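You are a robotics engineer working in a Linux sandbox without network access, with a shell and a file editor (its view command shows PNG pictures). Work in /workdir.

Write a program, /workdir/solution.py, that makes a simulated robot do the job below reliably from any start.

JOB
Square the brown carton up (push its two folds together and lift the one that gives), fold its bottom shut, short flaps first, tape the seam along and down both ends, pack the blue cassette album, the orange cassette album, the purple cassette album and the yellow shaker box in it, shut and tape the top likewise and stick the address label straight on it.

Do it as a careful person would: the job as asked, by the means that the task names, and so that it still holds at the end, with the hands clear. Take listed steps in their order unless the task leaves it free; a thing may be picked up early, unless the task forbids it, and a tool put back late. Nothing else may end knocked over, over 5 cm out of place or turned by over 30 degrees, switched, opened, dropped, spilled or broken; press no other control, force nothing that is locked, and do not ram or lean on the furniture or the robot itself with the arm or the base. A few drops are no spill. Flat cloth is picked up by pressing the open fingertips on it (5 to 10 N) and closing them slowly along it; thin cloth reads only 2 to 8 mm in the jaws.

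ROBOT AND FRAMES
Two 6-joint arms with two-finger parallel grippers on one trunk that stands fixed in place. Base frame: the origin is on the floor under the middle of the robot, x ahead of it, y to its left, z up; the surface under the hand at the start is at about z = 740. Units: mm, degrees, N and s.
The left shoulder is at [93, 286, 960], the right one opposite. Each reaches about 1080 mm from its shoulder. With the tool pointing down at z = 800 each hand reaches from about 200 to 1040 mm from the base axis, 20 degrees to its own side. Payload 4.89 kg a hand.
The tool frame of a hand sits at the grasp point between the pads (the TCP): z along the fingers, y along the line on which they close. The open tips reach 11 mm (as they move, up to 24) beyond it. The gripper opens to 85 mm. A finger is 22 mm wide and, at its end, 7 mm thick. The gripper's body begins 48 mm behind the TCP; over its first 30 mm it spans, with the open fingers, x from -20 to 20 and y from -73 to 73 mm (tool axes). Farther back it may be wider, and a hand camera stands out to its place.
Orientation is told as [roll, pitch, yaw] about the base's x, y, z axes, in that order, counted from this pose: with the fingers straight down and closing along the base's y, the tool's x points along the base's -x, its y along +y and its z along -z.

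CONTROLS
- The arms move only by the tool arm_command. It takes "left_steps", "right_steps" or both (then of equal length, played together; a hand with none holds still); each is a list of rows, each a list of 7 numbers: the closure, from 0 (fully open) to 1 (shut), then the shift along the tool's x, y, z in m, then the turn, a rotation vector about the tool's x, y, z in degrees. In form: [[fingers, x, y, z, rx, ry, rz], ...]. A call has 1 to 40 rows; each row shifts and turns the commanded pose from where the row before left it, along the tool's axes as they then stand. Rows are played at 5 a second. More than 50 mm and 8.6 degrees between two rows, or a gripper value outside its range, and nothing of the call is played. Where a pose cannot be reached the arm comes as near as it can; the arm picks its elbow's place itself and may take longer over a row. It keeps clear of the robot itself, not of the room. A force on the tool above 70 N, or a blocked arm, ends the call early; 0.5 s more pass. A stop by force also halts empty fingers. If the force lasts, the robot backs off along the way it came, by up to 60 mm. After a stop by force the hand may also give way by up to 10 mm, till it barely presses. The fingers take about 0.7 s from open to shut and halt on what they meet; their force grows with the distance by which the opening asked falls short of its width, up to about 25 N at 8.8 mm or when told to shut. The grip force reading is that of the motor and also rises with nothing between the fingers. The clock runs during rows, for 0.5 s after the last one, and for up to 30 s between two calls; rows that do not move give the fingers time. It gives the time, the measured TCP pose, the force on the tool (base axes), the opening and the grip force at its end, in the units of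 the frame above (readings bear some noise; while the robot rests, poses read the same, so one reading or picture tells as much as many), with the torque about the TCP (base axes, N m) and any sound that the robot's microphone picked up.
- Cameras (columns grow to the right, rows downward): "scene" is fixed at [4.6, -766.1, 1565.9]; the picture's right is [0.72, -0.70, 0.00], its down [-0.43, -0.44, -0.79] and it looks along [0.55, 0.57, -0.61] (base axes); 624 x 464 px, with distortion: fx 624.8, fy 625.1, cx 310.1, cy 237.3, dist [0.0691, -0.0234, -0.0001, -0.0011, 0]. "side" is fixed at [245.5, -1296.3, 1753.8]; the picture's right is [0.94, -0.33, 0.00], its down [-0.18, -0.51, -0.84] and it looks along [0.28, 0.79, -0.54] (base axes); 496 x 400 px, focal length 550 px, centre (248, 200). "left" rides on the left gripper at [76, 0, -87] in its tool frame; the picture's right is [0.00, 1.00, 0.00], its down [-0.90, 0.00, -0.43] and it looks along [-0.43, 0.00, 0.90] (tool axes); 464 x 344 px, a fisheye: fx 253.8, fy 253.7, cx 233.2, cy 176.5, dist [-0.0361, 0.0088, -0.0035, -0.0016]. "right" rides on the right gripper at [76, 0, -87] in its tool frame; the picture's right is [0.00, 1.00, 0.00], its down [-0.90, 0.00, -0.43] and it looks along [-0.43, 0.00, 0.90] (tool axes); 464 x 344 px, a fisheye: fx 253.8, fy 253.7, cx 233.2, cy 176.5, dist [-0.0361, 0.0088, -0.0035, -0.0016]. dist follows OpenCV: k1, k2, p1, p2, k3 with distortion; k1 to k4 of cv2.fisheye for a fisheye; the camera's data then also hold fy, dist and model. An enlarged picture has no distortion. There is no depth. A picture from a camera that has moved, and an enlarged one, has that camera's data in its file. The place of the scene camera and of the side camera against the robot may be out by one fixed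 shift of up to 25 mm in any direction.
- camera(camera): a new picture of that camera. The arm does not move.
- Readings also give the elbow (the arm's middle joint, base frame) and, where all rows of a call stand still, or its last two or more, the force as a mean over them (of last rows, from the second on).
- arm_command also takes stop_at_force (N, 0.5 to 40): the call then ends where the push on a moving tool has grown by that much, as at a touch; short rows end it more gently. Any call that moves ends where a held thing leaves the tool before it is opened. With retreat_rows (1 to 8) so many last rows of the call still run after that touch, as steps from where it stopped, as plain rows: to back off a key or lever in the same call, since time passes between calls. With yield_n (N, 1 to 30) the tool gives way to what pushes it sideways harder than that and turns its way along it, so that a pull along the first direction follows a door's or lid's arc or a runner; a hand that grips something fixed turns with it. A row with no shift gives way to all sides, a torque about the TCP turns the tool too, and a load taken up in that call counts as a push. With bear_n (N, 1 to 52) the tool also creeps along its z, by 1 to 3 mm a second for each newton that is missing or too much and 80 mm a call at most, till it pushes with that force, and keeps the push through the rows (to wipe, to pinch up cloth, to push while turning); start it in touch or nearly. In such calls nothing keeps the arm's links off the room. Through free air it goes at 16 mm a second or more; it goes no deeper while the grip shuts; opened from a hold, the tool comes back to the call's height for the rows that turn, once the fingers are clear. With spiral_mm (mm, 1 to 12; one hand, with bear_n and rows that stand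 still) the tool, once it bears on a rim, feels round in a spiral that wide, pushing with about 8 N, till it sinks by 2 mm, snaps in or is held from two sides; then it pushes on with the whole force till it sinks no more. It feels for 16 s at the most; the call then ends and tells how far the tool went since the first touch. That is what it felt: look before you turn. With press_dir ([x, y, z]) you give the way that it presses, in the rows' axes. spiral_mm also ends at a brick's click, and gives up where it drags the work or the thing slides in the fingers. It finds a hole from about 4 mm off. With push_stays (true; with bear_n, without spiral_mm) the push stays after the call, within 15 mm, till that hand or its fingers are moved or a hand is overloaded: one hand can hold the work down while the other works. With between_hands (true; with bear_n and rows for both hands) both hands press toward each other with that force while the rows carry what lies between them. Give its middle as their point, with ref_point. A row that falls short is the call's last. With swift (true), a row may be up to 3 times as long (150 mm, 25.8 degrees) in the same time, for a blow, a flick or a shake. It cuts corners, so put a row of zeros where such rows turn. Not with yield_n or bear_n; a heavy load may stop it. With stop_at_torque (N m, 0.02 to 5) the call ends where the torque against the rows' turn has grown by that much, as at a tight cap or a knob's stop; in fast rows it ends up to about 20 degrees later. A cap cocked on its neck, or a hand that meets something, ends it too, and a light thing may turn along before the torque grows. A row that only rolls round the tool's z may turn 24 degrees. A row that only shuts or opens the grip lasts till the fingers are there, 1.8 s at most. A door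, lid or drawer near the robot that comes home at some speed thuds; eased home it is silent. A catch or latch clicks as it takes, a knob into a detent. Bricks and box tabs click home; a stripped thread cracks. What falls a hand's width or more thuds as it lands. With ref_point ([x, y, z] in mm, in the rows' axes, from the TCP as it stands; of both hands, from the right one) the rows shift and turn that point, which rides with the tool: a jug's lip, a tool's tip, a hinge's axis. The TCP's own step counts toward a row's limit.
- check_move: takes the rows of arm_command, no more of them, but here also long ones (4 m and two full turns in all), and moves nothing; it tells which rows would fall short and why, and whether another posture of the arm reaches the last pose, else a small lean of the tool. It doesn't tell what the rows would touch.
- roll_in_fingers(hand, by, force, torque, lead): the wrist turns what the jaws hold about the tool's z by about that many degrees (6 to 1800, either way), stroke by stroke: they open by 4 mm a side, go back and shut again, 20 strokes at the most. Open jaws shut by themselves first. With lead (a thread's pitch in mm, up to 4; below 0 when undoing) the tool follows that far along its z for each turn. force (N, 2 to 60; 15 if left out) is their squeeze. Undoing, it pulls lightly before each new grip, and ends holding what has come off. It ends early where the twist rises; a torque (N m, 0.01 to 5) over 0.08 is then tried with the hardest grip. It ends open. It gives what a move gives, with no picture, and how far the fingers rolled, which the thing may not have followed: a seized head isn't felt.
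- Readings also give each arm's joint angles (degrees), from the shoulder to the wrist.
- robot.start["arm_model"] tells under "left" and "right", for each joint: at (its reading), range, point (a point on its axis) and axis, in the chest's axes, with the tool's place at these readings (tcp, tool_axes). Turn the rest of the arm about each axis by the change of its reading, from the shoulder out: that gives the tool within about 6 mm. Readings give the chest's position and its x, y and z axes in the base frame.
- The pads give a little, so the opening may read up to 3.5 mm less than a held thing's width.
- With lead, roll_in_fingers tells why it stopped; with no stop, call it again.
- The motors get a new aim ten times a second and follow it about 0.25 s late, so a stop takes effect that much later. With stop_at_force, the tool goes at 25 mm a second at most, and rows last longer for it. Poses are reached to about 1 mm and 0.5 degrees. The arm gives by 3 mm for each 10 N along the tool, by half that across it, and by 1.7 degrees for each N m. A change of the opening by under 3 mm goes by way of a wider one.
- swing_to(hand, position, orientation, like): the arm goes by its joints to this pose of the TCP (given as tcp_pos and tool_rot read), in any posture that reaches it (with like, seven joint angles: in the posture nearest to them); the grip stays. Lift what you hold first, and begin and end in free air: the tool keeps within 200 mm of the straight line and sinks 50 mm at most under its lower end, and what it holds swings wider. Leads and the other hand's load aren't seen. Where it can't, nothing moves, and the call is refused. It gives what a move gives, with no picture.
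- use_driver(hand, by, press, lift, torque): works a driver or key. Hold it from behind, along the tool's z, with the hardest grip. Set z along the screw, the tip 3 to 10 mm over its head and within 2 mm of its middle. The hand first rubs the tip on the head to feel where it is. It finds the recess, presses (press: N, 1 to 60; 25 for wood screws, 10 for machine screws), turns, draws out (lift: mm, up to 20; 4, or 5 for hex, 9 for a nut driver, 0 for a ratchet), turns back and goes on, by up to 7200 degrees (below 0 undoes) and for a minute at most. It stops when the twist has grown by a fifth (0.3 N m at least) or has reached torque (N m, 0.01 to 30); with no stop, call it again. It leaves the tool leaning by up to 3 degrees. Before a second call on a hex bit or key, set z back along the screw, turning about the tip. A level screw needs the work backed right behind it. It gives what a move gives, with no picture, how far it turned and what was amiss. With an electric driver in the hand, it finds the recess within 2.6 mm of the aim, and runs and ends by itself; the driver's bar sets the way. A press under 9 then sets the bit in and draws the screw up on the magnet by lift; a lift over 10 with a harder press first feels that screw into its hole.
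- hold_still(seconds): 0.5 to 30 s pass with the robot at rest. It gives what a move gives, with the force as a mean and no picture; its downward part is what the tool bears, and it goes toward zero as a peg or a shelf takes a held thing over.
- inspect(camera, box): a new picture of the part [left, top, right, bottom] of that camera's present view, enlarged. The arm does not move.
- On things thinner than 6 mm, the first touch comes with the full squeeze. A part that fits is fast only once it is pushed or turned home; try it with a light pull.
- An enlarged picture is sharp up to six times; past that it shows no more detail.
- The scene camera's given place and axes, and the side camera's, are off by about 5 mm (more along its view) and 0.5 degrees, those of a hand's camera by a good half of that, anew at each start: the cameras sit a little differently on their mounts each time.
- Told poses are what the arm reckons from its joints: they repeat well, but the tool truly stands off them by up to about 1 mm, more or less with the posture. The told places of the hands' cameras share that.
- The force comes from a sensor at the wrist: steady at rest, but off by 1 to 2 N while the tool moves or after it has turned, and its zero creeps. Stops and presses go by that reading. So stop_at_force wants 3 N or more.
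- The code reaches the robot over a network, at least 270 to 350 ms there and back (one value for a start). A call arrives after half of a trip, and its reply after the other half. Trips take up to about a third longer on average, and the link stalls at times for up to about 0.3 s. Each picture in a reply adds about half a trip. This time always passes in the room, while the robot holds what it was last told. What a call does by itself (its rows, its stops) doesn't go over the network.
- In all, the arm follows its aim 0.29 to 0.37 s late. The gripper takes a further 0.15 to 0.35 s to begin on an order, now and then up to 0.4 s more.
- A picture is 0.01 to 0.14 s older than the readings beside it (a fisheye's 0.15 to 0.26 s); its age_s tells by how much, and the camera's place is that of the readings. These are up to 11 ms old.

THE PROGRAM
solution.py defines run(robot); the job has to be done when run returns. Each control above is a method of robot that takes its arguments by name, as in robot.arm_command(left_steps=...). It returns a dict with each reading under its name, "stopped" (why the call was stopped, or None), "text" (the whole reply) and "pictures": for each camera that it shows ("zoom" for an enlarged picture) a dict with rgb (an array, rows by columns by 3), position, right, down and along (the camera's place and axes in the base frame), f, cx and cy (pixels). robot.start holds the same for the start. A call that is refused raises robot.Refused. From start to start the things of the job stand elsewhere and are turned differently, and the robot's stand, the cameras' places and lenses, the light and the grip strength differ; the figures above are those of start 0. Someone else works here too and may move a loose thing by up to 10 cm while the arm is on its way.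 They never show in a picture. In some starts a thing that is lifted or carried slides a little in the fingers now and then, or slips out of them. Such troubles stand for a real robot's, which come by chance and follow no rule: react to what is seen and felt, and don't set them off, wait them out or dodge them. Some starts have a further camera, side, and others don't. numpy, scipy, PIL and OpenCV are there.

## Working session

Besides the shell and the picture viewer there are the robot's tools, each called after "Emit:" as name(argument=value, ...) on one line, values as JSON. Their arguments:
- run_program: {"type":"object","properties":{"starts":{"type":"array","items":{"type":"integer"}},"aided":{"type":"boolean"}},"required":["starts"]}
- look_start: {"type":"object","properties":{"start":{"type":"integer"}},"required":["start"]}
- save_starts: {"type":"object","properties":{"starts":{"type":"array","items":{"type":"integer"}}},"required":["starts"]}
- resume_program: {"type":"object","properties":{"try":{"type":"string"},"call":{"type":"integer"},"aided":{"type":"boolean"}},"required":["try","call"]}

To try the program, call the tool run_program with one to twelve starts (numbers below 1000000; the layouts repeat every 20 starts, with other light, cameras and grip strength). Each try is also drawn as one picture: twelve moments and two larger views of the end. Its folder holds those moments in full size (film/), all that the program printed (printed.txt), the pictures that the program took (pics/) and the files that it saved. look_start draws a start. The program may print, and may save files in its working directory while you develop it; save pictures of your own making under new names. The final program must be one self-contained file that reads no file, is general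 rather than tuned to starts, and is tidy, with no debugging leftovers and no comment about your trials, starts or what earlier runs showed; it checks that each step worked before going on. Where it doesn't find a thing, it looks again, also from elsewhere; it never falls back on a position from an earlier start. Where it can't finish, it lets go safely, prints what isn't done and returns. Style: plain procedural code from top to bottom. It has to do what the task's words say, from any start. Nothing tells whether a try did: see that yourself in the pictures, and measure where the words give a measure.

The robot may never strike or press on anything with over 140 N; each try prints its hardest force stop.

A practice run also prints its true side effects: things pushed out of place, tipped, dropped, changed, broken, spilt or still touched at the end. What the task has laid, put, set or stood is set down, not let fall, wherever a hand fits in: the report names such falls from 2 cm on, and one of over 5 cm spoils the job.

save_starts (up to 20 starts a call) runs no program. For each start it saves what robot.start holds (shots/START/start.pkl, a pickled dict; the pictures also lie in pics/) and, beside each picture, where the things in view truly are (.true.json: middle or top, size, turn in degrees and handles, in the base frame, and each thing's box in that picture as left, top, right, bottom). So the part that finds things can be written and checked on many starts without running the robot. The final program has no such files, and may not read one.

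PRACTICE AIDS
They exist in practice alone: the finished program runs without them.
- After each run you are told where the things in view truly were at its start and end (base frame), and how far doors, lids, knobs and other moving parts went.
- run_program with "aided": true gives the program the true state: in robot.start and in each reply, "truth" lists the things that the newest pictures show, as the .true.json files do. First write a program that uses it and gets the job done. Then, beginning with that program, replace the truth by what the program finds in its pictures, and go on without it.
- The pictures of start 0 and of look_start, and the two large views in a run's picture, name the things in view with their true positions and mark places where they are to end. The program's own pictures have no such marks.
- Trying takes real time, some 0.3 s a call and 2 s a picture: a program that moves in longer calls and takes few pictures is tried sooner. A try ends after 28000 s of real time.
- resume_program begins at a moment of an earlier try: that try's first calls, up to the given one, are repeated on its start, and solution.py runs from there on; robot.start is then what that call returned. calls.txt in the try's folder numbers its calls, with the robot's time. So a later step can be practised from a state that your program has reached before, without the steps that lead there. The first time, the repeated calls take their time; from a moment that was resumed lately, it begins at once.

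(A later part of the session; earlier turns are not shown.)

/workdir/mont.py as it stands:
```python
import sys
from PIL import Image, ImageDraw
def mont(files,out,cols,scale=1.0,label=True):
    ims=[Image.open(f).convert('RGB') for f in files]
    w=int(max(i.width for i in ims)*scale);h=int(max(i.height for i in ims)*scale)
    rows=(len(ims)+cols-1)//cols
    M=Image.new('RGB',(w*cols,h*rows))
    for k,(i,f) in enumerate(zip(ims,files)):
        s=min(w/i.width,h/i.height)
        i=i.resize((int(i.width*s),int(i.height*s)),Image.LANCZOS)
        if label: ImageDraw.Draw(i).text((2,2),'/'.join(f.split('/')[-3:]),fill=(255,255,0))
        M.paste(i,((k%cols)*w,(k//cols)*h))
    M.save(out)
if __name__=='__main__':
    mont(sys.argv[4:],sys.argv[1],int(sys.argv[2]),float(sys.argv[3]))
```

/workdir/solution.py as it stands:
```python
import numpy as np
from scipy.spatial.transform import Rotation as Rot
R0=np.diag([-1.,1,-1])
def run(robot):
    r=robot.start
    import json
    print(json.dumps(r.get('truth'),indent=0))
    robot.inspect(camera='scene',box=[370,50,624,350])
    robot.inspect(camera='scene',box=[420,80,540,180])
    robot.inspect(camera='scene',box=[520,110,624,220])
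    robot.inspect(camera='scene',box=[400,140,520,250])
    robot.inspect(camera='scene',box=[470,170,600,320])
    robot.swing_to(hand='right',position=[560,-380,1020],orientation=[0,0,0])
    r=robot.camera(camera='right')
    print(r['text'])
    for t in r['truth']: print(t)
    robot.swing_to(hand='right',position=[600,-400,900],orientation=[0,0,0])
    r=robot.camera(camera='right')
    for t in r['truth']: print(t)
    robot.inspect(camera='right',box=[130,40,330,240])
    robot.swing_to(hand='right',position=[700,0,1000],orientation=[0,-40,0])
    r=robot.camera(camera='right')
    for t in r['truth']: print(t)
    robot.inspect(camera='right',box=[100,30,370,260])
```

Emit:
run_program(starts=[9], aided=true)

```text
start 9: the program ran to its end; ended at 11 s after 13 calls; force stops 0; side effects: none; picture: runs/002_start9/film.png
truly, at the start (base frame, mm): brown carton middle [561.0, 154.0, 742.0], turned -88.0 degrees; blue cassette album middle [673.0, 403.0, 780.0], turned -78.0 degrees; brown carton inside top [519.0, 152.0, 821.0], turned -88.0 degrees; orange cassette album middle [745.0, 420.0, 780.0], turned -76.0 degrees; purple cassette album middle [817.0, 438.0, 780.0], turned -74.0 degrees; yellow shaker box middle [600.0, 375.0, 778.0], turned -72.0 degrees; address label middle [469.0, -247.0, 819.0], turned -95.0 degrees; brown carton back wall middle [568.0, -1.0, 751.0], turned to 178.0 degrees (shut 90.0, open 0.0); brown carton right wall middle [569.0, -39.0, 744.0], turned to 2.0 degrees (shut 90.0, open 0.0); brown carton back bottom flap middle [480.0, -5.0, 751.0], turned to 0.0 degrees (shut 90.0, open 0.0); brown carton right bottom flap middle [486.0, -42.0, 744.0], turned to -0.0 degrees (shut 90.0,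 open 0.0); brown carton back top flap middle [655.0, 3.0, 751.0], turned to 0.0 degrees (shut 90.0, open 0.0); brown carton right top flap middle [653.0, -35.0, 744.0], turned to -0.0 degrees (shut 90.0, open 0.0); order tray middle [712.0, 412.0, 746.0], turned -76.0 degrees; label feeder middle [495.0, -249.0, 781.0], turned -95.0 degrees; red patch plug middle [788.0, 579.0, 751.0], turned -90.0 degrees
truly, at the end (base frame, mm): brown carton middle [561.0, 154.0, 742.0], turned -88.0 degrees; blue cassette album middle [673.0, 403.0, 780.0], turned -78.0 degrees; brown carton inside top [519.0, 152.0, 821.0], turned -88.0 degrees; orange cassette album middle [745.0, 420.0, 780.0], turned -76.0 degrees; purple cassette album middle [817.0, 438.0, 780.0], turned -74.0 degrees; yellow shaker box middle [600.0, 375.0, 778.0], turned -72.0 degrees; address label middle [469.0, -247.0, 819.0], turned -95.0 degrees; carton leaflet middle [869.0, 3.0, 873.0], turned -90.0 degrees; brown carton back top flap middle [655.0, 3.0, 751.0], turned to 0.0 degrees (shut 90.0, open 0.0); brown carton right top flap middle [653.0, -35.0, 744.0], turned to -0.0 degrees (shut 90.0, open 0.0); brown carton back wall middle [568.0, -1.0, 751.0], turned to 178.0 degrees (shut 90.0, open 0.0); brown carton right wall middle [569.0, -39.0, 744.0], turned to 2.0 degrees (shut 90.0, open 0.0); brown carton front top flap middle [649.0, 157.0, 742.0], turned to 0.0 degrees (shut 90.0, open 0.0); brown carton left top flap middle [643.0, 195.0, 748.0], turned to 0.0 degrees (shut 90.0, open 0.0); brown carton back bottom flap middle [480.0, -5.0, 751.0], turned to 0.0 degrees (shut 90.0, open 0.0); brown carton right bottom flap middle [486.0, -42.0, 744.0], turned to -0.0 degrees (shut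 90.0, open 0.0)
truly, parts that move: brown carton back wall turns from 90 (shut) to 0 (open) degrees: 178 at the start, 178 to 178 on the way, 178 at the end; brown carton right wall turns from 90 (shut) to 0 (open) degrees: 2 at the start, 2 to 2 on the way, 2 at the end; brown carton back bottom flap turns from 90 (shut) to 0 (open) degrees: 0 at the start, 0 to 0 on the way, 0 at the end; brown carton right bottom flap turns from 90 (shut) to 0 (open) degrees: -0 at the start, -0 to -0 on the way, -0 at the end; brown carton back top flap turns from 90 (shut) to 0 (open) degrees: 0 at the start, 0 to 0 on the way, 0 at the end; brown carton right top flap turns from 90 (shut) to 0 (open) degrees: -0 at the start, -0 to -0 on the way, -0 at the end; brown carton front top flap turns from 90 (shut) to 0 (open) degrees: 0 at the start, 0 to 0 on the way, 0 at the end; brown carton left top flap turns from 90 (shut) to 0 (open) degrees: 0 at the start, 0 to 0 on the way, 0 at the end
, 821.0], 'size': [218.0, 143.0], 'yaw': -88.0}
{'name': 'orange cassette album', 'centre': [745.0, 420.0, 780.0], 'size': [112.0, 38.0, 72.0], 'yaw': -76.0, 'tilt': 0, 'foot_top_z': [744.0, 816.0]}
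{'name': 'purple cassette album', 'centre': [817.0, 438.0, 780.0], 'size': [112.0, 38.0, 72.0], 'yaw': -74.0, 'tilt': 0, 'foot_top_z': [744.0, 816.0]}
{'name': 'yellow shaker box', 'centre': [600.0, 375.0, 778.0], 'size': [52.0, 52.0, 68.0], 'yaw': -72.0, 'tilt': 0, 'foot_top_z': [744.0, 812.0]}
{'name': 'address label', 'centre': [469.0, -247.0, 819.0], 'size': [76.0, 114.0, 0.0], 'yaw': -95.0, 'tilt': 0, 'foot_top_z': [818.0, 820.0]}
{'name': 'carton leaflet', 'centre': [869.0, 3.0, 873.0], 'size': [420.0, 193.0, 265.0], 'yaw': -90.0, 'tilt': 0, 'foot_top_z': [740.0, 1005.0]}
{'name': 'brown carton back top flap', 'centre': [655.0, 3.0, 751.0], 'handles': [[686.0, 4.0, 751.0]], 'moves': 'turns', 'axis': [-0.04, 1.0, 0.0], 'pivot': [616.0, 1.0, 751.0], 'now': 0.0, 'shut_open': [90.0, 0.0]}
{'name': 'brown carton right top flap', 'centre': [653.0, -35.0, 744.0], 'handles': [[684.0, -34.0, 744.0]], 'moves': 'turns', 'axis': [0.04, -1.0, 0.03], 'pivot': [614.0, -37.0, 744.0], 'now': -0.0, 'shut_open': [90.0, 0.0]}
{'name': 'brown carton back wall', 'centre': [568.0, -1.0, 751.0], 'moves': 'turns', 'axis': [-1.0, -0.04, 0.0], 'pivot': [573.0, -116.0, 749.0], 'now': 178.0, 'shut_open': [90.0, 0.0]}
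{'name': 'brown carton right wall', 'centre': [569.0, -39.0, 744.0], 'moves': 'turns', 'axis': [-1.0, -0.04, 0.0], 'pivot': [566.0, 39.0, 743.0], 'now': 2.0, 'shut_open': [90.0, 0.0]}
{'name': 'brown carton front top flap', 'centre': [649.0, 157.0, 742.0], 'handles': [[680.0, 159.0, 742.0]], 'moves': 'turns', 'axis': [0.04, -1.0, 0.0], 'pivot': [609.0, 156.0, 742.0], 'now': 0.0, 'shut_open': [90.0, 0.0]}
{'name': 'brown carton left top flap', 'centre': [643.0, 195.0, 748.0], 'handles': [[674.0, 196.0, 748.0]], 'moves': 'turns', 'axis': [-0.04, 1.0, -0.03], 'pivot': [604.0, 193.0, 748.0], 'now': 0.0, 'shut_open': [90.0, 0.0]}
{'name': 'brown carton back bottom flap', 'centre': [480.0, -5.0, 751.0], 'handles': [[451.0, -44.0, 751.0]], 'moves': 'turns', 'axis': [0.04, -1.0, 0.0], 'pivot': [520.0, -3.0, 751.0], 'now': 0.0, 'shut_open': [90.0, 0.0]}
{'name': 'brown carton right bottom flap', 'centre': [486.0, -42.0, 744.0], 'handles': [[454.0, -19.0, 744.0]], 'moves': 'turns', 'axis': [-0.04, 1.0, -0.03], 'pivot': [525.0, -41.0, 744.0], 'now': -0.0, 'shut_open': [90.0, 0.0]}
```

```bash
cd /workdir; ls -R runs/002_start9; cat runs/002_start9/calls.txt; grep -E "^\{'name" runs/002_start9/printed.txt | grep -v carton | sort -u; python3 -c "
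from PIL import Image;import glob
for f in sorted(glob.glob('runs/002_start9/pics/*.png')): print(f,Image.open(f).size)"
```

```text
runs/002_start9:
calls.txt
film
film.png
pics
printed.txt
solution.py

runs/002_start9/film:
00_0s.png
01_0s.png
02_0s.png
03_6s.png
04_6s.png
05_6s.png
06_6s.png
07_6s.png
08_6s.png
09_11s.png
10_11s.png
11_11s.png

runs/002_start9/pics:
000_left.json
000_left.png
000_right.json
000_right.png
000_scene.json
000_scene.png
000_side.json
000_side.png
001_zoom.json
001_zoom.png
002_zoom.json
002_zoom.png
003_zoom.json
003_zoom.png
004_zoom.json
004_zoom.png
005_zoom.json
005_zoom.png
007_right.json
007_right.png
010_right.json
010_right.png
011_zoom.json
011_zoom.png
013_right.json
013_right.png
014_zoom.json
014_zoom.png
1 0.2 s inspect
2 0.7 s inspect
3 1.2 s inspect
4 1.7 s inspect
5 2.2 s inspect
6 4.2 s swing_to
7 4.5 s camera
8 6.2 s swing_to
9 6.7 s camera
10 7.2 s inspect
11 9.5 s swing_to
12 9.8 s camera
13 10.3 s inspect
{'name': 'address label', 'centre': [469.0, -247.0, 819.0], 'size': [76.0, 114.0, 0.0], 'yaw': -95.0, 'tilt': 0, 'foot_top_z': [818.0, 820.0]}
{'name': 'beige lead tray', 'centre': [874.0, -540.0, 744.0], 'size': [170.0, 270.0, 9.0], 'yaw': -90.0, 'tilt': 0, 'foot_top_z': [740.0, 749.0]}
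{'name': 'blue cassette album', 'centre': [673.0, 403.0, 780.0], 'size': [112.0, 38.0, 72.0], 'yaw': -78.0, 'tilt': 0, 'foot_top_z': [744.0, 816.0]}
{'name': 'label feeder', 'centre': [495.0, -249.0, 781.0], 'size': [120.0, 118.0, 75.0], 'yaw': -95.0, 'tilt': 0, 'foot_top_z': [744.0, 819.0]}
{'name': 'orange cassette album', 'centre': [745.0, 420.0, 780.0], 'size': [112.0, 38.0, 72.0], 'yaw': -76.0, 'tilt': 0, 'foot_top_z': [744.0, 816.0]}
{'name': 'order tray', 'centre': [712.0, 412.0, 746.0], 'size': [170.0, 330.0, 12.0], 'yaw': -76.0, 'tilt': 0, 'foot_top_z': [740.0, 752.0]}
{'name': 'packing tray', 'centre': [547.0, -326.0, 744.0], 'size': [280.0, 340.0, 8.0], 'yaw': -95.0, 'tilt': 0, 'foot_top_z': [740.0, 748.0]}
{'name': 'purple cassette album', 'centre': [817.0, 438.0, 780.0], 'size': [112.0, 38.0, 72.0], 'yaw': -74.0, 'tilt': 0, 'foot_top_z': [744.0, 816.0]}
{'name': 'purple patch lead', 'centre': [911.0, -499.0, 747.0], 'corners': [[822.0, -478.0, 751.0], [822.0, -519.0, 751.0], [984.0, -514.0, 746.0], [983.0, -484.0, 746.0]], 'top_z': 751.0}
{'name': 'purple patch plug', 'centre': [788.0, -478.0, 751.0], 'size': [14.0, 14.0, 72.0], 'yaw': -90.0, 'tilt': 90, 'foot_top_z': [744.0, 758.0]}
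{'name': 'purple patch plug', 'centre': [788.0, -519.0, 751.0], 'size': [14.0, 14.0, 72.0], 'yaw': -90.0, 'tilt': 90, 'foot_top_z': [744.0, 758.0]}
{'name': 'red patch plug', 'centre': [788.0, 579.0, 751.0], 'size': [14.0, 14.0, 72.0], 'yaw': -90.0, 'tilt': 90, 'foot_top_z': [744.0, 758.0]}
{'name': 'red patch plug', 'centre': [788.0, 620.0, 751.0], 'size': [14.0, 14.0, 72.0], 'yaw': -90.0, 'tilt': 90, 'foot_top_z': [744.0, 758.0]}
{'name': 'red tape gun', 'centre': [535.0, -391.0, 773.0], 'size': [307.0, 125.0, 58.0], 'yaw': -5.0, 'tilt': 0, 'foot_top_z': [744.0, 802.0], 'handles': [[440.0, -400.0, 773.0]]}
{'name': 'yellow patch plug', 'centre': [788.0, -560.0, 751.0], 'size': [14.0, 14.0, 72.0], 'yaw': -90.0, 'tilt': 90, 'foot_top_z': [744.0, 758.0]}
{'name': 'yellow patch plug', 'centre': [788.0, -601.0, 751.0], 'size': [14.0, 14.0, 72.0], 'yaw': -90.0, 'tilt': 90, 'foot_top_z': [744.0, 758.0]}
{'name': 'yellow shaker box', 'centre': [600.0, 375.0, 778.0], 'size': [52.0, 52.0, 68.0], 'yaw': -72.0, 'tilt': 0, 'foot_top_z': [744.0, 812.0]}
runs/002_start9/pics/000_left.png (464, 344)
runs/002_start9/pics/000_right.png (464, 344)
runs/002_start9/pics/000_scene.png (624, 464)
runs/002_start9/pics/000_side.png (496, 400)
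runs/002_start9/pics/001_zoom.png (624, 458)
runs/002_start9/pics/002_zoom.png (624, 458)
runs/002_start9/pics/003_zoom.png (624, 458)
runs/002_start9/pics/004_zoom.png (624, 458)
runs/002_start9/pics/005_zoom.png (624, 458)
runs/002_start9/pics/007_right.png (464, 344)
runs/002_start9/pics/010_right.png (464, 344)
runs/002_start9/pics/011_zoom.png (464, 464)
runs/002_start9/pics/013_right.png (464, 344)
runs/002_start9/pics/014_zoom.png (464, 464)
```

View /workdir/runs/002_start9/film.png

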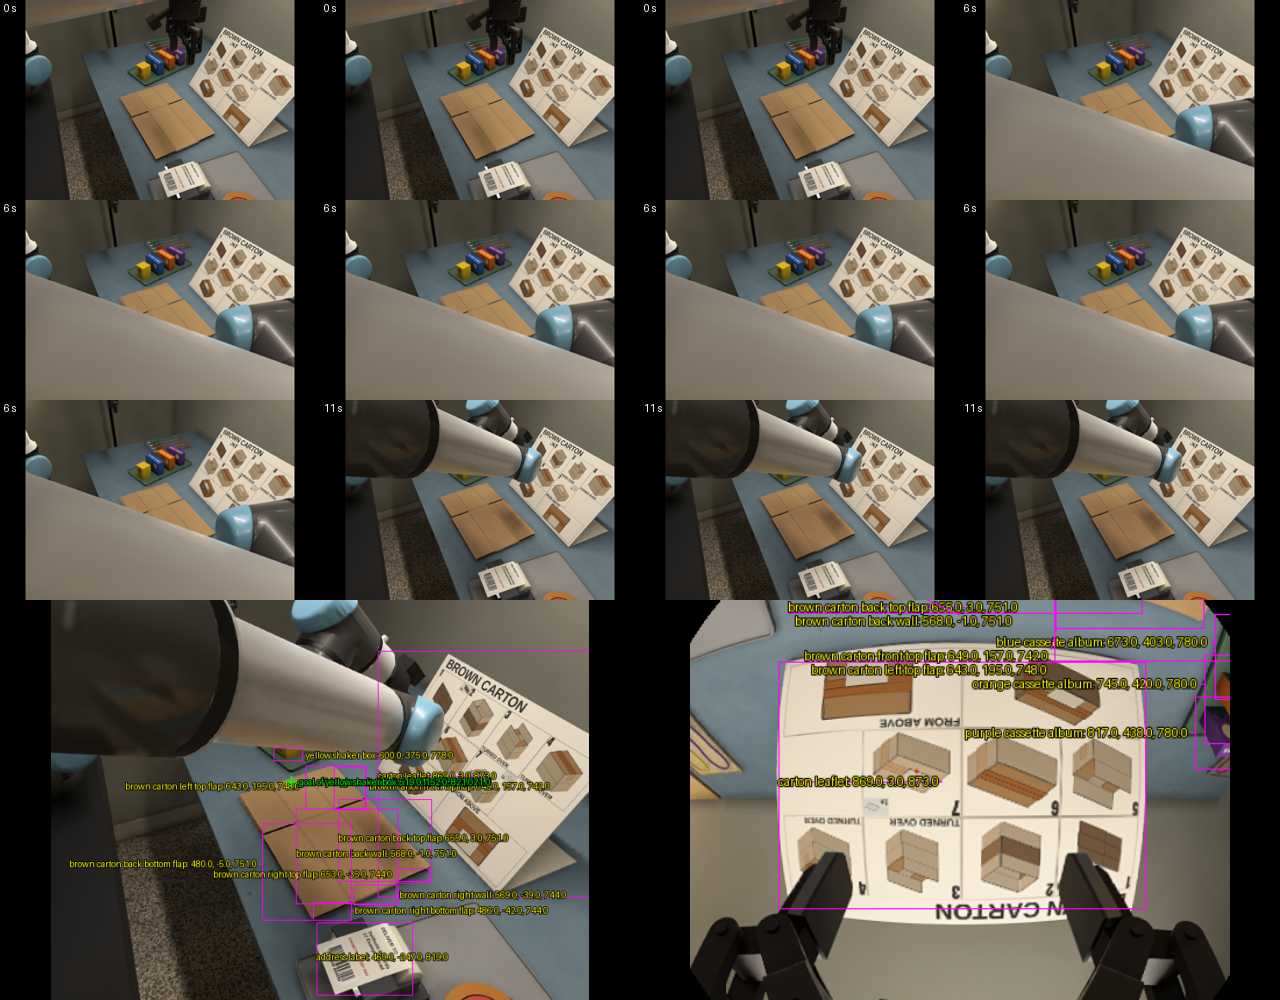

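```bash
cd /workdir; P=runs/002_start9/pics; python3 mont.py /tmp/a.png 3 1 $P/001_zoom.png $P/002_zoom.png $P/003_zoom.png $P/004_zoom.png $P/005_zoom.png $P/014_zoom.png;  python3 mont.py /tmp/b.png 2 2 $P/007_right.png $P/010_right.png $P/011_zoom.png; cat $P/011_zoom.json
```

```text
{"position": [523.6, -399.6, 986.5], "right": [-0.0006, 1.0, 0.0012], "down": [0.9023, 0.0, 0.4312], "along": [0.4312, 0.0014, -0.9023], "f": 488.3, "cx": 240.3, "cy": 324.1, "age_s": 0.23}
```

View /tmp/a.png

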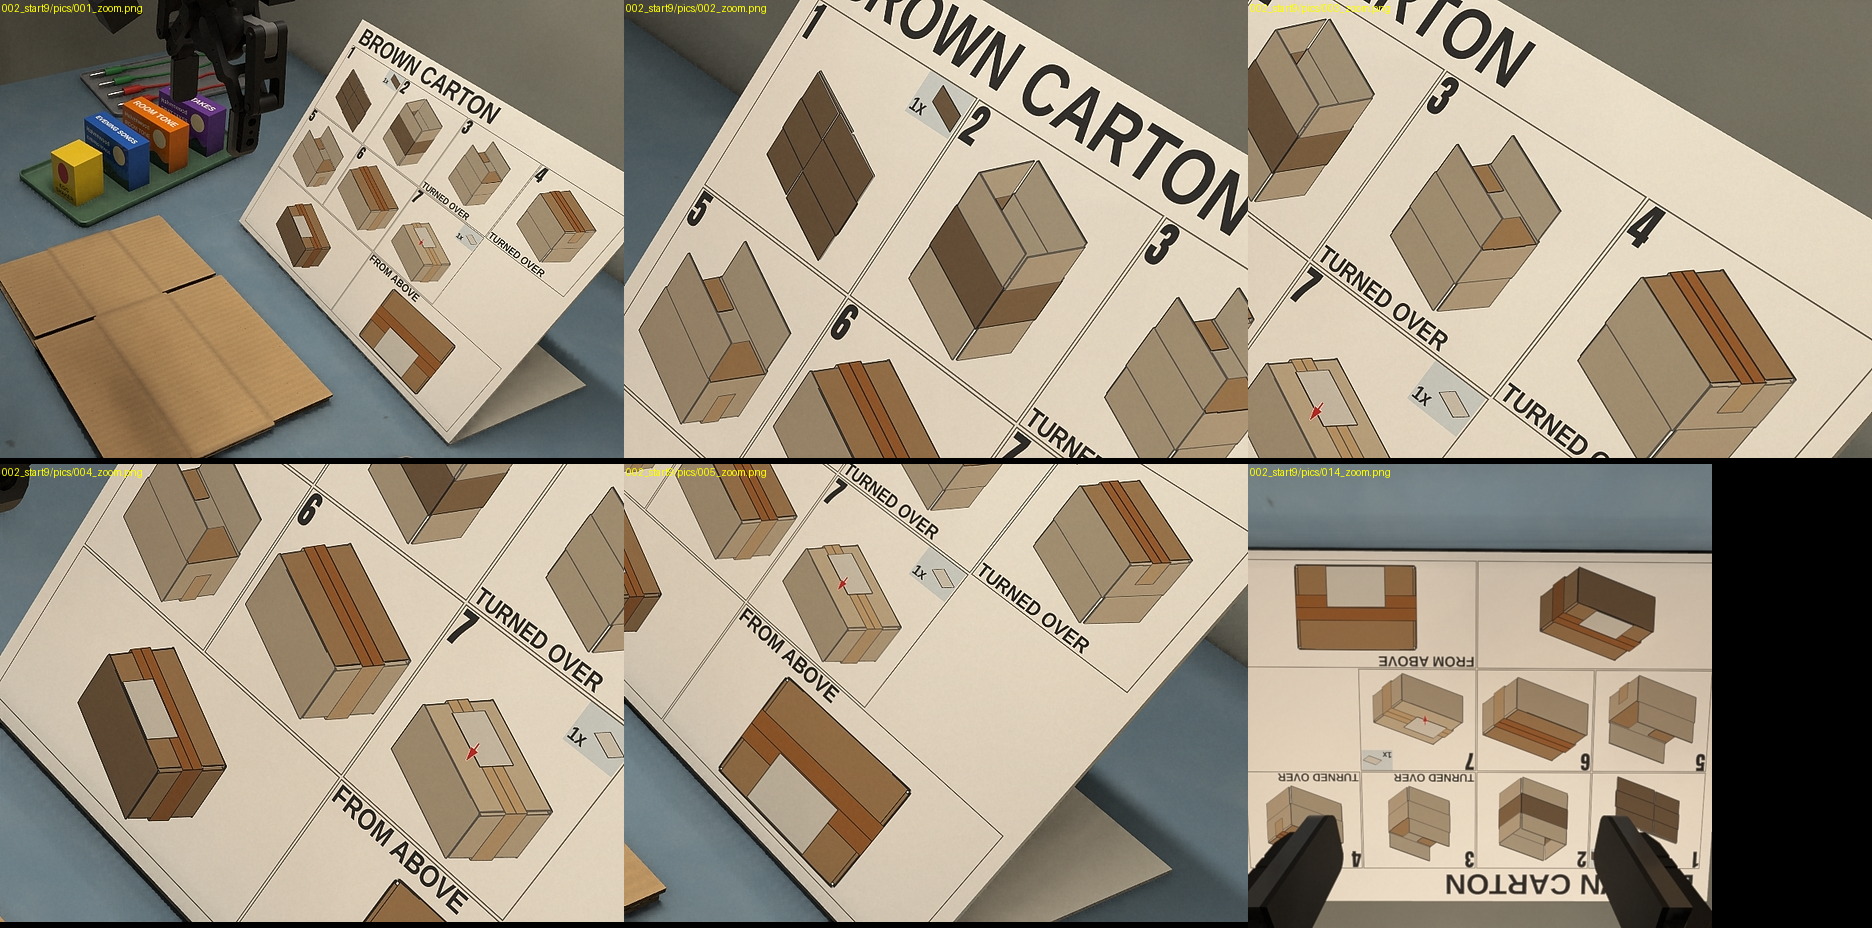

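View /tmp/b.png

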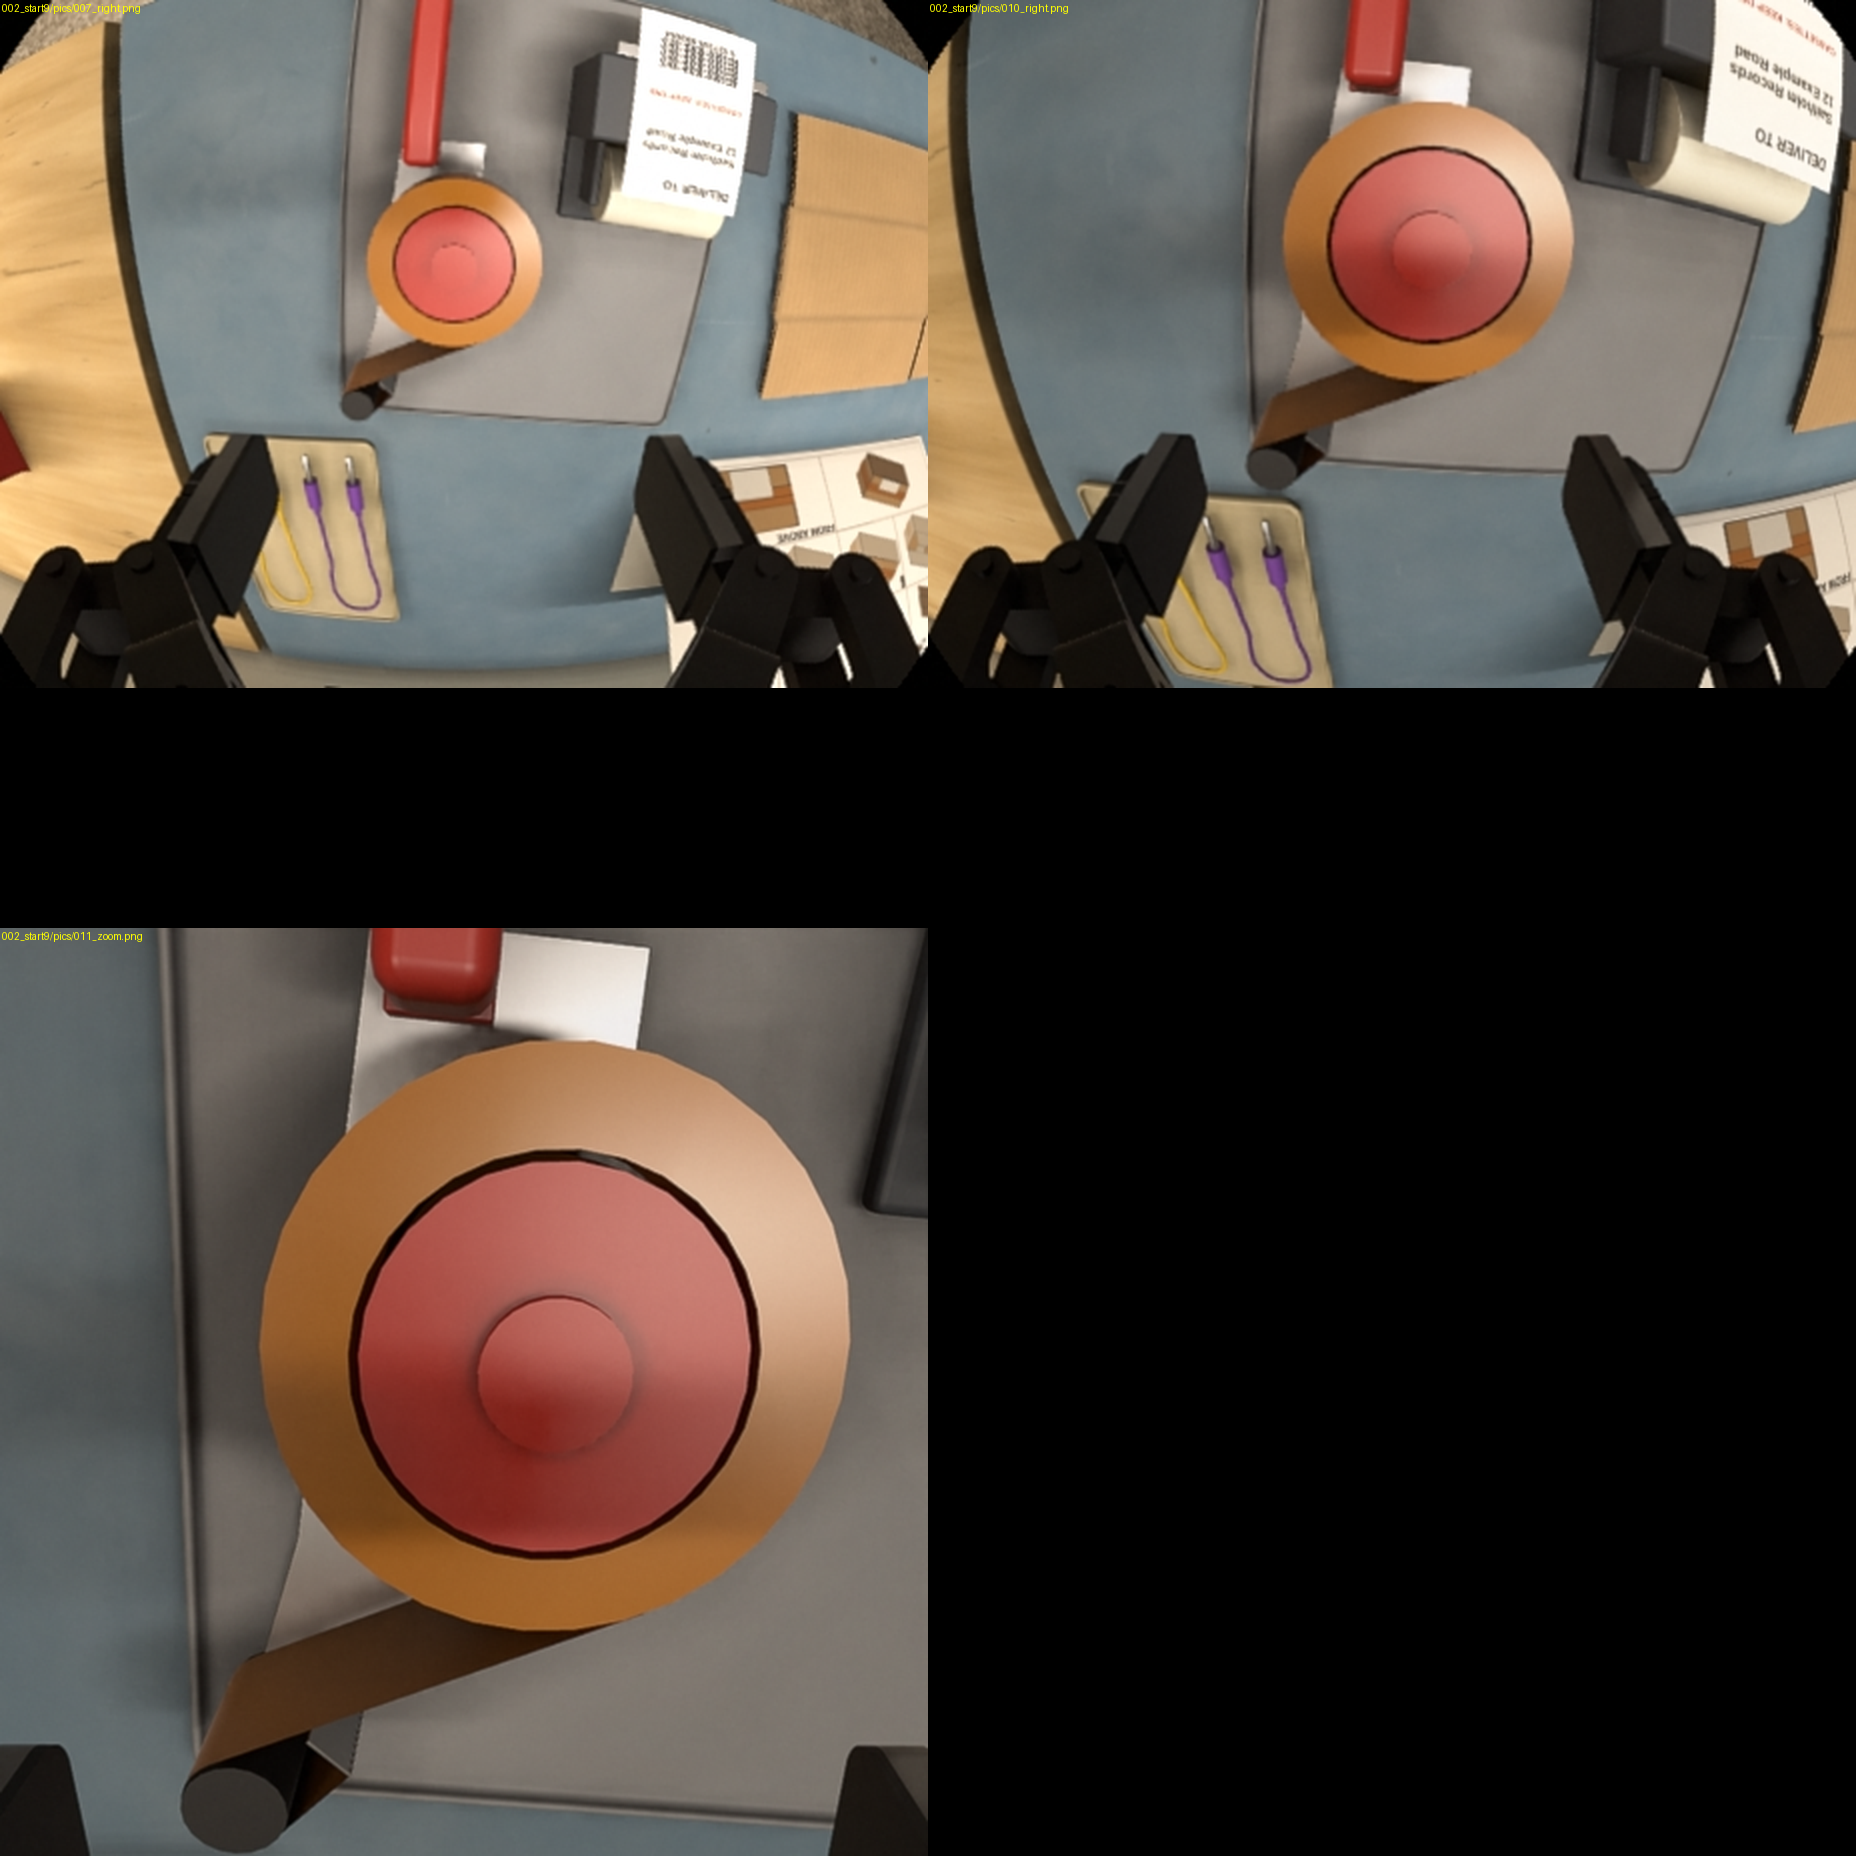

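```bash
mkdir -p /workdir/dev; cd /workdir; cat > dev/lib0.py <<'E'
import numpy as np, cv2, json, pickle
from scipy.spatial.transform import Rotation as Rot
np.set_printoptions(precision=1,suppress=True,linewidth=200)
R0=np.diag([-1.,1,-1])
S={}
def A(*a): return np.array(a,float)
def unit(v): v=np.asarray(v,float); return v/np.linalg.norm(v)
def rot(ax,deg): return Rot.from_rotvec(unit(ax)*np.radians(deg)).as_matrix()
def rpy2R(rpy): return Rot.from_euler('xyz',rpy,degrees=True).as_matrix()@R0
def R2rpy(R): return Rot.from_matrix(R@R0).as_euler('xyz',degrees=True)
def frame(z,y=None,x=None):
    z=unit(z)
    if y is not None:
        y=np.asarray(y,float); y=unit(y-z*(y@z)); return np.column_stack([np.cross(y,z),y,z])
    x=np.asarray(x,float); x=unit(x-z*(x@z)); return np.column_stack([x,np.cross(z,x),z])
X,Y,Z=np.eye(3)
def init(robot):
    S['robot']=robot; S['r']=robot.start; S['T']={}
    S['grip']={h:(0. if robot.start[h+'_opening']>84 else (1. if robot.start[h+'_grasp_force']>8 or robot.start[h+'_opening']<2 else 1-robot.start[h+'_opening']/85)) for h in('left','right')}
    S['cmd']={h:pose(h) for h in('left','right')}
    note(robot.start)
def note(r):
    if 'left_tcp_pos' in r: S['r']=r
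    for t in r.get('truth',[]) or []: S['T'][t['name']]=t
    return r
def pose(h): return np.array(S['r'][h+'_tcp_pos'],float),rpy2R(S['r'][h+'_tool_rot'])
def force(h): return np.array(S['r'][h+'_force'],float)
def state(tag=''):
    r=S['r']
    print(tag,'t=%.1f'%r['clock'],'STOP:'+str(r['stopped']) if r['stopped'] else '',*['| %s %s %s F%s o%.1f'%(h[0],A(*r[h+'_tcp_pos']),A(*r[h+'_tool_rot']),A(*r[h+'_force']),r[h+'_opening']) for h in('left','right')], r.get('sound',''))
def swing(h,p,R,like=None):
    kw={} if like is None else {'like':list(like)}
    r=note(S['robot'].swing_to(hand=h,position=[float(v) for v in p],orientation=[float(v) for v in R2rpy(R)],**kw))
    S['cmd'][h]=pose(h); return r
def nrows(a,b,mm,deg):
    return max(1,int(np.ceil(max(np.linalg.norm(b[0]-a[0])/mm,np.degrees(Rot.from_matrix(a[1].T@b[1]).magnitude())/deg)-1e-6)))
def move(left=None,right=None,mm=30,deg=7,**kw):
    """waypoint lists of (p,R[,grip]) per hand"""
    W={h:w for h,w in(('left',left),('right',right)) if w is not None}
    W={h:([w] if isinstance(w,tuple) else w) for h,w in W.items()}
    cur={h:S['cmd'][h] for h in W}; rows={h:[] for h in W}; ends={h:[] for h in W}
    for k in range(max(len(w) for w in W.values())):
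        tg={}
        for h,w in W.items():
            wp=w[min(k,len(w)-1)]
            tg[h]=(cur[h][0] if wp[0] is None else np.asarray(wp[0],float),cur[h][1] if wp[1] is None else wp[1])
            if len(wp)>2: S['grip'][h]=float(wp[2])
        n=max(nrows(cur[h],tg[h],mm,deg) for h in W)
        for h in W:
            p0,Ra=cur[h]; rv=Rot.from_matrix(Ra.T@tg[h][1]).as_rotvec()/n; dp=(tg[h][0]-p0)/n
            p,R=p0,Ra
            for i in range(n):
                rows[h].append([S['grip'][h]]+[float(v) for v in R.T@dp/1000]+[float(v) for v in np.degrees(rv)])
                p=p+dp; R=R@Rot.from_rotvec(rv).as_matrix(); ends[h].append((p,R))
            cur[h]=tg[h]
    N=len(next(iter(rows.values())))
    for i in range(0,N,40):
        r=note(S['robot'].arm_command(**{h+'_steps':rows[h][i:i+40] for h in W},**kw))
        for h in W: S['cmd'][h]=ends[h][min(i+40,N)-1]
        if r['stopped'] or 'bear_n' in kw or 'yield_n' in kw:
            for h in W: S['cmd'][h]=pose(h)
            if r['stopped']: break
    return r
def go(h,p=None,R=None,g=None,**kw):
    return move(**{h:[(p,R) if g is None else (p,R,g)]},**kw)
def grip(h,g): return go(h,g=g)
def cam(c): return note(S['robot'].camera(camera=c))['pictures'][c]
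def zoom(c,box): return note(S['robot'].inspect(camera=c,box=[int(v) for v in box]))['pictures']['zoom']
def project(pic,P):
    P=np.atleast_2d(P)-np.asarray(pic['position']); x=P@pic['right']; y=P@pic['down']; z=P@pic['along']
    m=pic.get('model')
    if m=='fisheye':
        r=np.hypot(x,y)+1e-9; t=np.arctan2(r,z); k=pic['dist']; s=t*(1+k[0]*t**2+k[1]*t**4+k[2]*t**6+k[3]*t**8)/r; x,y=x*s,y*s
    else:
        x,y=x/z,y/z
        if m:
            k1,k2,p1,p2,k3=pic['dist']; r2=x*x+y*y; s=1+k1*r2+k2*r2**2+k3*r2**3
            x,y=x*s+2*p1*x*y+p2*(r2+2*x*x),y*s+p1*(r2+2*y*y)+2*p2*x*y
    return np.stack([pic['cx']+pic['f']*x,pic['cy']+pic.get('fy',pic['f'])*y],-1)
CAMP=A(76,0,-87); CAMA=np.column_stack([A(0,1,0),A(-.9025,0,-.4307),A(-.4307,0,.9025)])
def campose(target,direction,dist,rightv):
    a=unit(direction); r=np.asarray(rightv,float); r=unit(r-a*(r@a)); R=np.column_stack([r,np.cross(a,r),a])@CAMA.T
    R=Rot.from_matrix(R).as_matrix()
    return np.asarray(target)-a*dist-R@CAMP,R
def zoomat(c,P,half,pic=None):
    pic=pic or cam(c); u,v=project(pic,P)[0]; H,W=pic['rgb'].shape[:2]
    hv=half*H/W
    return zoom(c,[max(0,u-half),max(0,v-hv),min(W,u+half),min(H,v+hv)])
def tr(*names):
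    for n,t in S['T'].items():
        if any(k in n for k in names): print('   ',n,{k:v for k,v in t.items() if k not in('name','moves','shut_open')})
def angles():
    print('    ang',{n[13:]:t['now'] for n,t in S['T'].items() if 'now' in t and 'carton' in n})
E
cat > mk.sh <<'E'
#!/bin/bash
# usage: mk.sh files... ; stdin appended
cd /workdir; cat "$@" - > solution.py; python3 -c "import ast;ast.parse(open('solution.py').read())"
E
chmod +x mk.sh
./mk.sh dev/lib0.py <<'E'
def run(robot):
    init(robot)
    r=go('right',A(560,-380,1020),R0); print(r['text']); print(r.keys(), r['pictures'].keys())
    head=A(672,-440,790)
    p,R=campose(head,-Z,190,Y); go('right',p,R); state(); zoomat('right',head,55)
    p,R=campose(head,A(-.1,-.7,-.7),210,X); swing('right',p+60*Z,R); go('right',p,R); state(); zoomat('right',head-15*Z,60)
    go('right',p+100*Z)
    p,R=campose(head,A(-.7,-.2,-.7),210,-Y); swing('right',p+80*Z,R); go('right',p,R); state(); zoomat('right',head-15*Z,60)
    go('right',p+100*Z)
    c=A(535,-391,790)
    p,R=campose(c,-Z,330,X); swing('right',p,R); state(); zoomat('right',c,130)
    c=A(480,-249,790)
    p,R=campose(c,A(0,.9,-.35),330,-X); swing('right',p+100*Z,R); go('right',p,R); state(); zoomat('right',c,90)
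    go('right',p+100*Z)
    p,R=campose(c,A(.8,0.2,-.5),250,-Y); swing('right',p+100*Z,R); go('right',p,R); state(); zoomat('right',c,100)
    tr('gun')
E
```

```text
(no output)
```

Emit:
run_program(starts=[9], aided=true)

```text
start 9: the program crashed; ended at 37 s after 23 calls; force stops 0; side effects: none; picture: runs/003_start9/film.png
truly, at the start (base frame, mm): brown carton middle [561.0, 154.0, 742.0], turned -88.0 degrees; blue cassette album middle [673.0, 403.0, 780.0], turned -78.0 degrees; brown carton inside top [519.0, 152.0, 821.0], turned -88.0 degrees; orange cassette album middle [745.0, 420.0, 780.0], turned -76.0 degrees; purple cassette album middle [817.0, 438.0, 780.0], turned -74.0 degrees; yellow shaker box middle [600.0, 375.0, 778.0], turned -72.0 degrees; address label middle [469.0, -247.0, 819.0], turned -95.0 degrees; brown carton back wall middle [568.0, -1.0, 751.0], turned to 178.0 degrees (shut 90.0, open 0.0); brown carton right wall middle [569.0, -39.0, 744.0], turned to 2.0 degrees (shut 90.0, open 0.0); brown carton back bottom flap middle [480.0, -5.0, 751.0], turned to 0.0 degrees (shut 90.0, open 0.0); brown carton right bottom flap middle [486.0, -42.0, 744.0], turned to -0.0 degrees (shut 90.0, open 0.0); brown carton back top flap middle [655.0, 3.0, 751.0], turned to 0.0 degrees (shut 90.0, open 0.0); brown carton right top flap middle [653.0, -35.0, 744.0], turned to -0.0 degrees (shut 90.0, open 0.0); order tray middle [712.0, 412.0, 746.0], turned -76.0 degrees; label feeder middle [495.0, -249.0, 781.0], turned -95.0 degrees; red patch plug middle [788.0, 579.0, 751.0], turned -90.0 degrees
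truly, at the end (base frame, mm): brown carton middle [561.0, 154.0, 742.0], turned -88.0 degrees; blue cassette album middle [673.0, 403.0, 780.0], turned -78.0 degrees; brown carton inside top [519.0, 152.0, 821.0], turned -88.0 degrees; orange cassette album middle [745.0, 420.0, 780.0], turned -76.0 degrees; purple cassette album middle [817.0, 438.0, 780.0], turned -74.0 degrees; yellow shaker box middle [600.0, 375.0, 778.0], turned -72.0 degrees; address label middle [469.0, -247.0, 819.0], turned -95.0 degrees; red tape gun middle [535.0, -391.0, 773.0], turned -5.0 degrees; packing tray middle [547.0, -326.0, 744.0], turned -95.0 degrees; label feeder middle [495.0, -249.0, 781.0], turned -95.0 degrees; order tray middle [712.0, 412.0, 746.0], turned -76.0 degrees; red patch plug middle [788.0, 579.0, 751.0], turned -90.0 degrees; red patch plug middle [788.0, 620.0, 751.0], turned -90.0 degrees; green patch plug middle [788.0, 661.0, 751.0], turned -90.0 degrees; purple patch plug middle [788.0, -478.0, 751.0], turned -90.0 degrees; purple patch plug middle [788.0, -519.0, 751.0], turned -90.0 degrees
truly, parts that move: brown carton back wall turns from 90 (shut) to 0 (open) degrees: 178 at the start, 178 to 178 on the way, 178 at the end; brown carton right wall turns from 90 (shut) to 0 (open) degrees: 2 at the start, 2 to 2 on the way, 2 at the end; brown carton back bottom flap turns from 90 (shut) to 0 (open) degrees: 0 at the start, 0 to 0 on the way, 0 at the end; brown carton right bottom flap turns from 90 (shut) to 0 (open) degrees: -0 at the start, -0 to -0 on the way, -0 at the end; brown carton back top flap turns from 90 (shut) to 0 (open) degrees: 0 at the start, 0 to 0 on the way, 0 at the end; brown carton right top flap turns from 90 (shut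) to 0 (open) degrees: -0 at the start, -0 to -0 on the way, -0 at the end
0.7]
right_torque: [0.04, -0.03, 0.01]
right_opening: 85.1
right_grasp_force: 0.0
right_joint angles: [-11.1, 1.4, 0.0, 106.8, 108.2, 89.8, -11.2]
right_elbow: [72.0, -414.9, 1385.0]
right joints allow a turn about the tool's z of: [180.0, -160.0]
chest position: [-0.1, -0.0, 960.1]
chest axes: [[1.0, 0.0, 0.0], [0.0, 1.0, 0.0001], [0.0, -0.0001, 1.0]]
dict_keys(['stopped', 'text', 'clock', 'left_tcp_pos', 'left_tool_rot', 'left_force', 'left_torque', 'left_opening', 'left_grasp_force', 'left_joint angles', 'left_elbow', 'right_tcp_pos', 'right_tool_rot', 'right_force', 'right_torque', 'right_opening', 'right_grasp_force', 'right_joint angles', 'right_elbow', "right joints allow a turn about the tool's z of", 'chest position', 'chest axes', 'truth', 'pictures']) dict_keys([])
 t=6.0  | l [ 531.   561.5 1037.3] [0.  0.1 0.1] F[-0.5 -0.2 -0.3] o85.1 | r [ 703.6 -440.5  869.1] [ 0.  25.3  0. ] F[ 0.4 -0.6 -0.5] o85.1 
 t=11.9  | l [ 531.   561.5 1037.3] [0.  0.1 0.1] F[-0.6 -0.7  0.2] o85.1 | r [ 681.9 -392.5  881.4] [ -4.4 -19.5 -92.4] F[-0.8 -0.7  1.6] o85.1 
 t=19.1  | l [ 531.   561.5 1037.4] [0.  0.1 0.1] F[-0.2 -1.1 -0.3] o85.1 | r [ 718.7 -420.7  880.4] [   8.5  -20.  -174.9] F[-1.4 -1.3  2.2] o85.1 
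 t=25.2  | l [ 531.   561.5 1037.3] [0.  0.1 0.1] F[-0.7 -1.1 -0.6] o85.1 | r [ 535.1 -422.  1008.6] [ -0.1  25.6 -90.1] F[ 0.8 -0.7  0.8] o85.1 
 t=33.3  | l [ 531.   561.5 1037.4] [0.  0.1 0.1] F[-0.3 -0.5 -0.7] o85.1 | r [ 479.5 -441.9  898.6] [  0.4 -43.3  89.6] F[-0.3  1.8  1. ] o85.1 
Traceback (most recent call last):
  File "solution.py", line 108, in run
    p,R=campose(c,A(.8,0.2,-.5),250,-Y); swing('right',p+100*Z,R); go('right',p,R); state(); zoomat('right',c,100)
                                         ~~~~~^^^^^^^^^^^^^^^^^^^
  File "solution.py", line 33, in swing
    r=note(S['robot'].swing_to(hand=h,position=[float(v) for v in p],orientation=[float(v) for v in R2rpy(R)],**kw))
           ~~~~~~~~~~~~~~~~~~~^^^^^^^^^^^^^^^^^^^^^^^^^^^^^^^^^^^^^^^^^^^^^^^^^^^^^^^^^^^^^^^^^^^^^^^^^^^^^^^^^^^^^
Refused: it found no way there; nothing moved
```

```bash
cd /workdir; P=runs/003_start9/pics; python3 mont.py /tmp/a.png 3 1.3 $P/*zoom.png; cat $P/*zoom.json
```

```text
{"position": [671.1, -440.2, 980.2], "right": [0.0001, 1.0, -0.0004], "down": [1.0, -0.0001, 0.0046], "along": [0.0046, -0.0004, -1.0], "f": 1041.0, "cx": 232.9, "cy": 233.9, "age_s": 0.221}{"position": [692.3, -291.4, 937.6], "right": [0.9952, -0.0669, -0.0714], "down": [0.0031, -0.7081, 0.7061], "along": [-0.0978, -0.7029, -0.7045], "f": 944.1, "cx": 228.5, "cy": 276.9, "age_s": 0.223}{"position": [818.0, -398.6, 935.2], "right": [0.1387, -0.9804, 0.1396], "down": [-0.7073, 0.0006, 0.7069], "along": [-0.6932, -0.1968, -0.6933], "f": 943.1, "cx": 244.7, "cy": 279.2, "age_s": 0.222}{"position": [535.3, -390.2, 1119.9], "right": [1.0, -0.0006, -0.0011], "down": [-0.0007, -1.0, -0.0003], "along": [-0.0011, 0.0003, -1.0], "f": 382.5, "cx": 232.2, "cy": 231.8, "age_s": 0.244}{"position": [479.2, -556.3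, 910.1], "right": [-1.0, 0.0036, 0.0039], "down": [0.0051, 0.3652, 0.9309], "along": [0.002, 0.9309, -0.3652], "f": 606.3, "cx": 232.4, "cy": 231.8, "age_s": 0.22}
```

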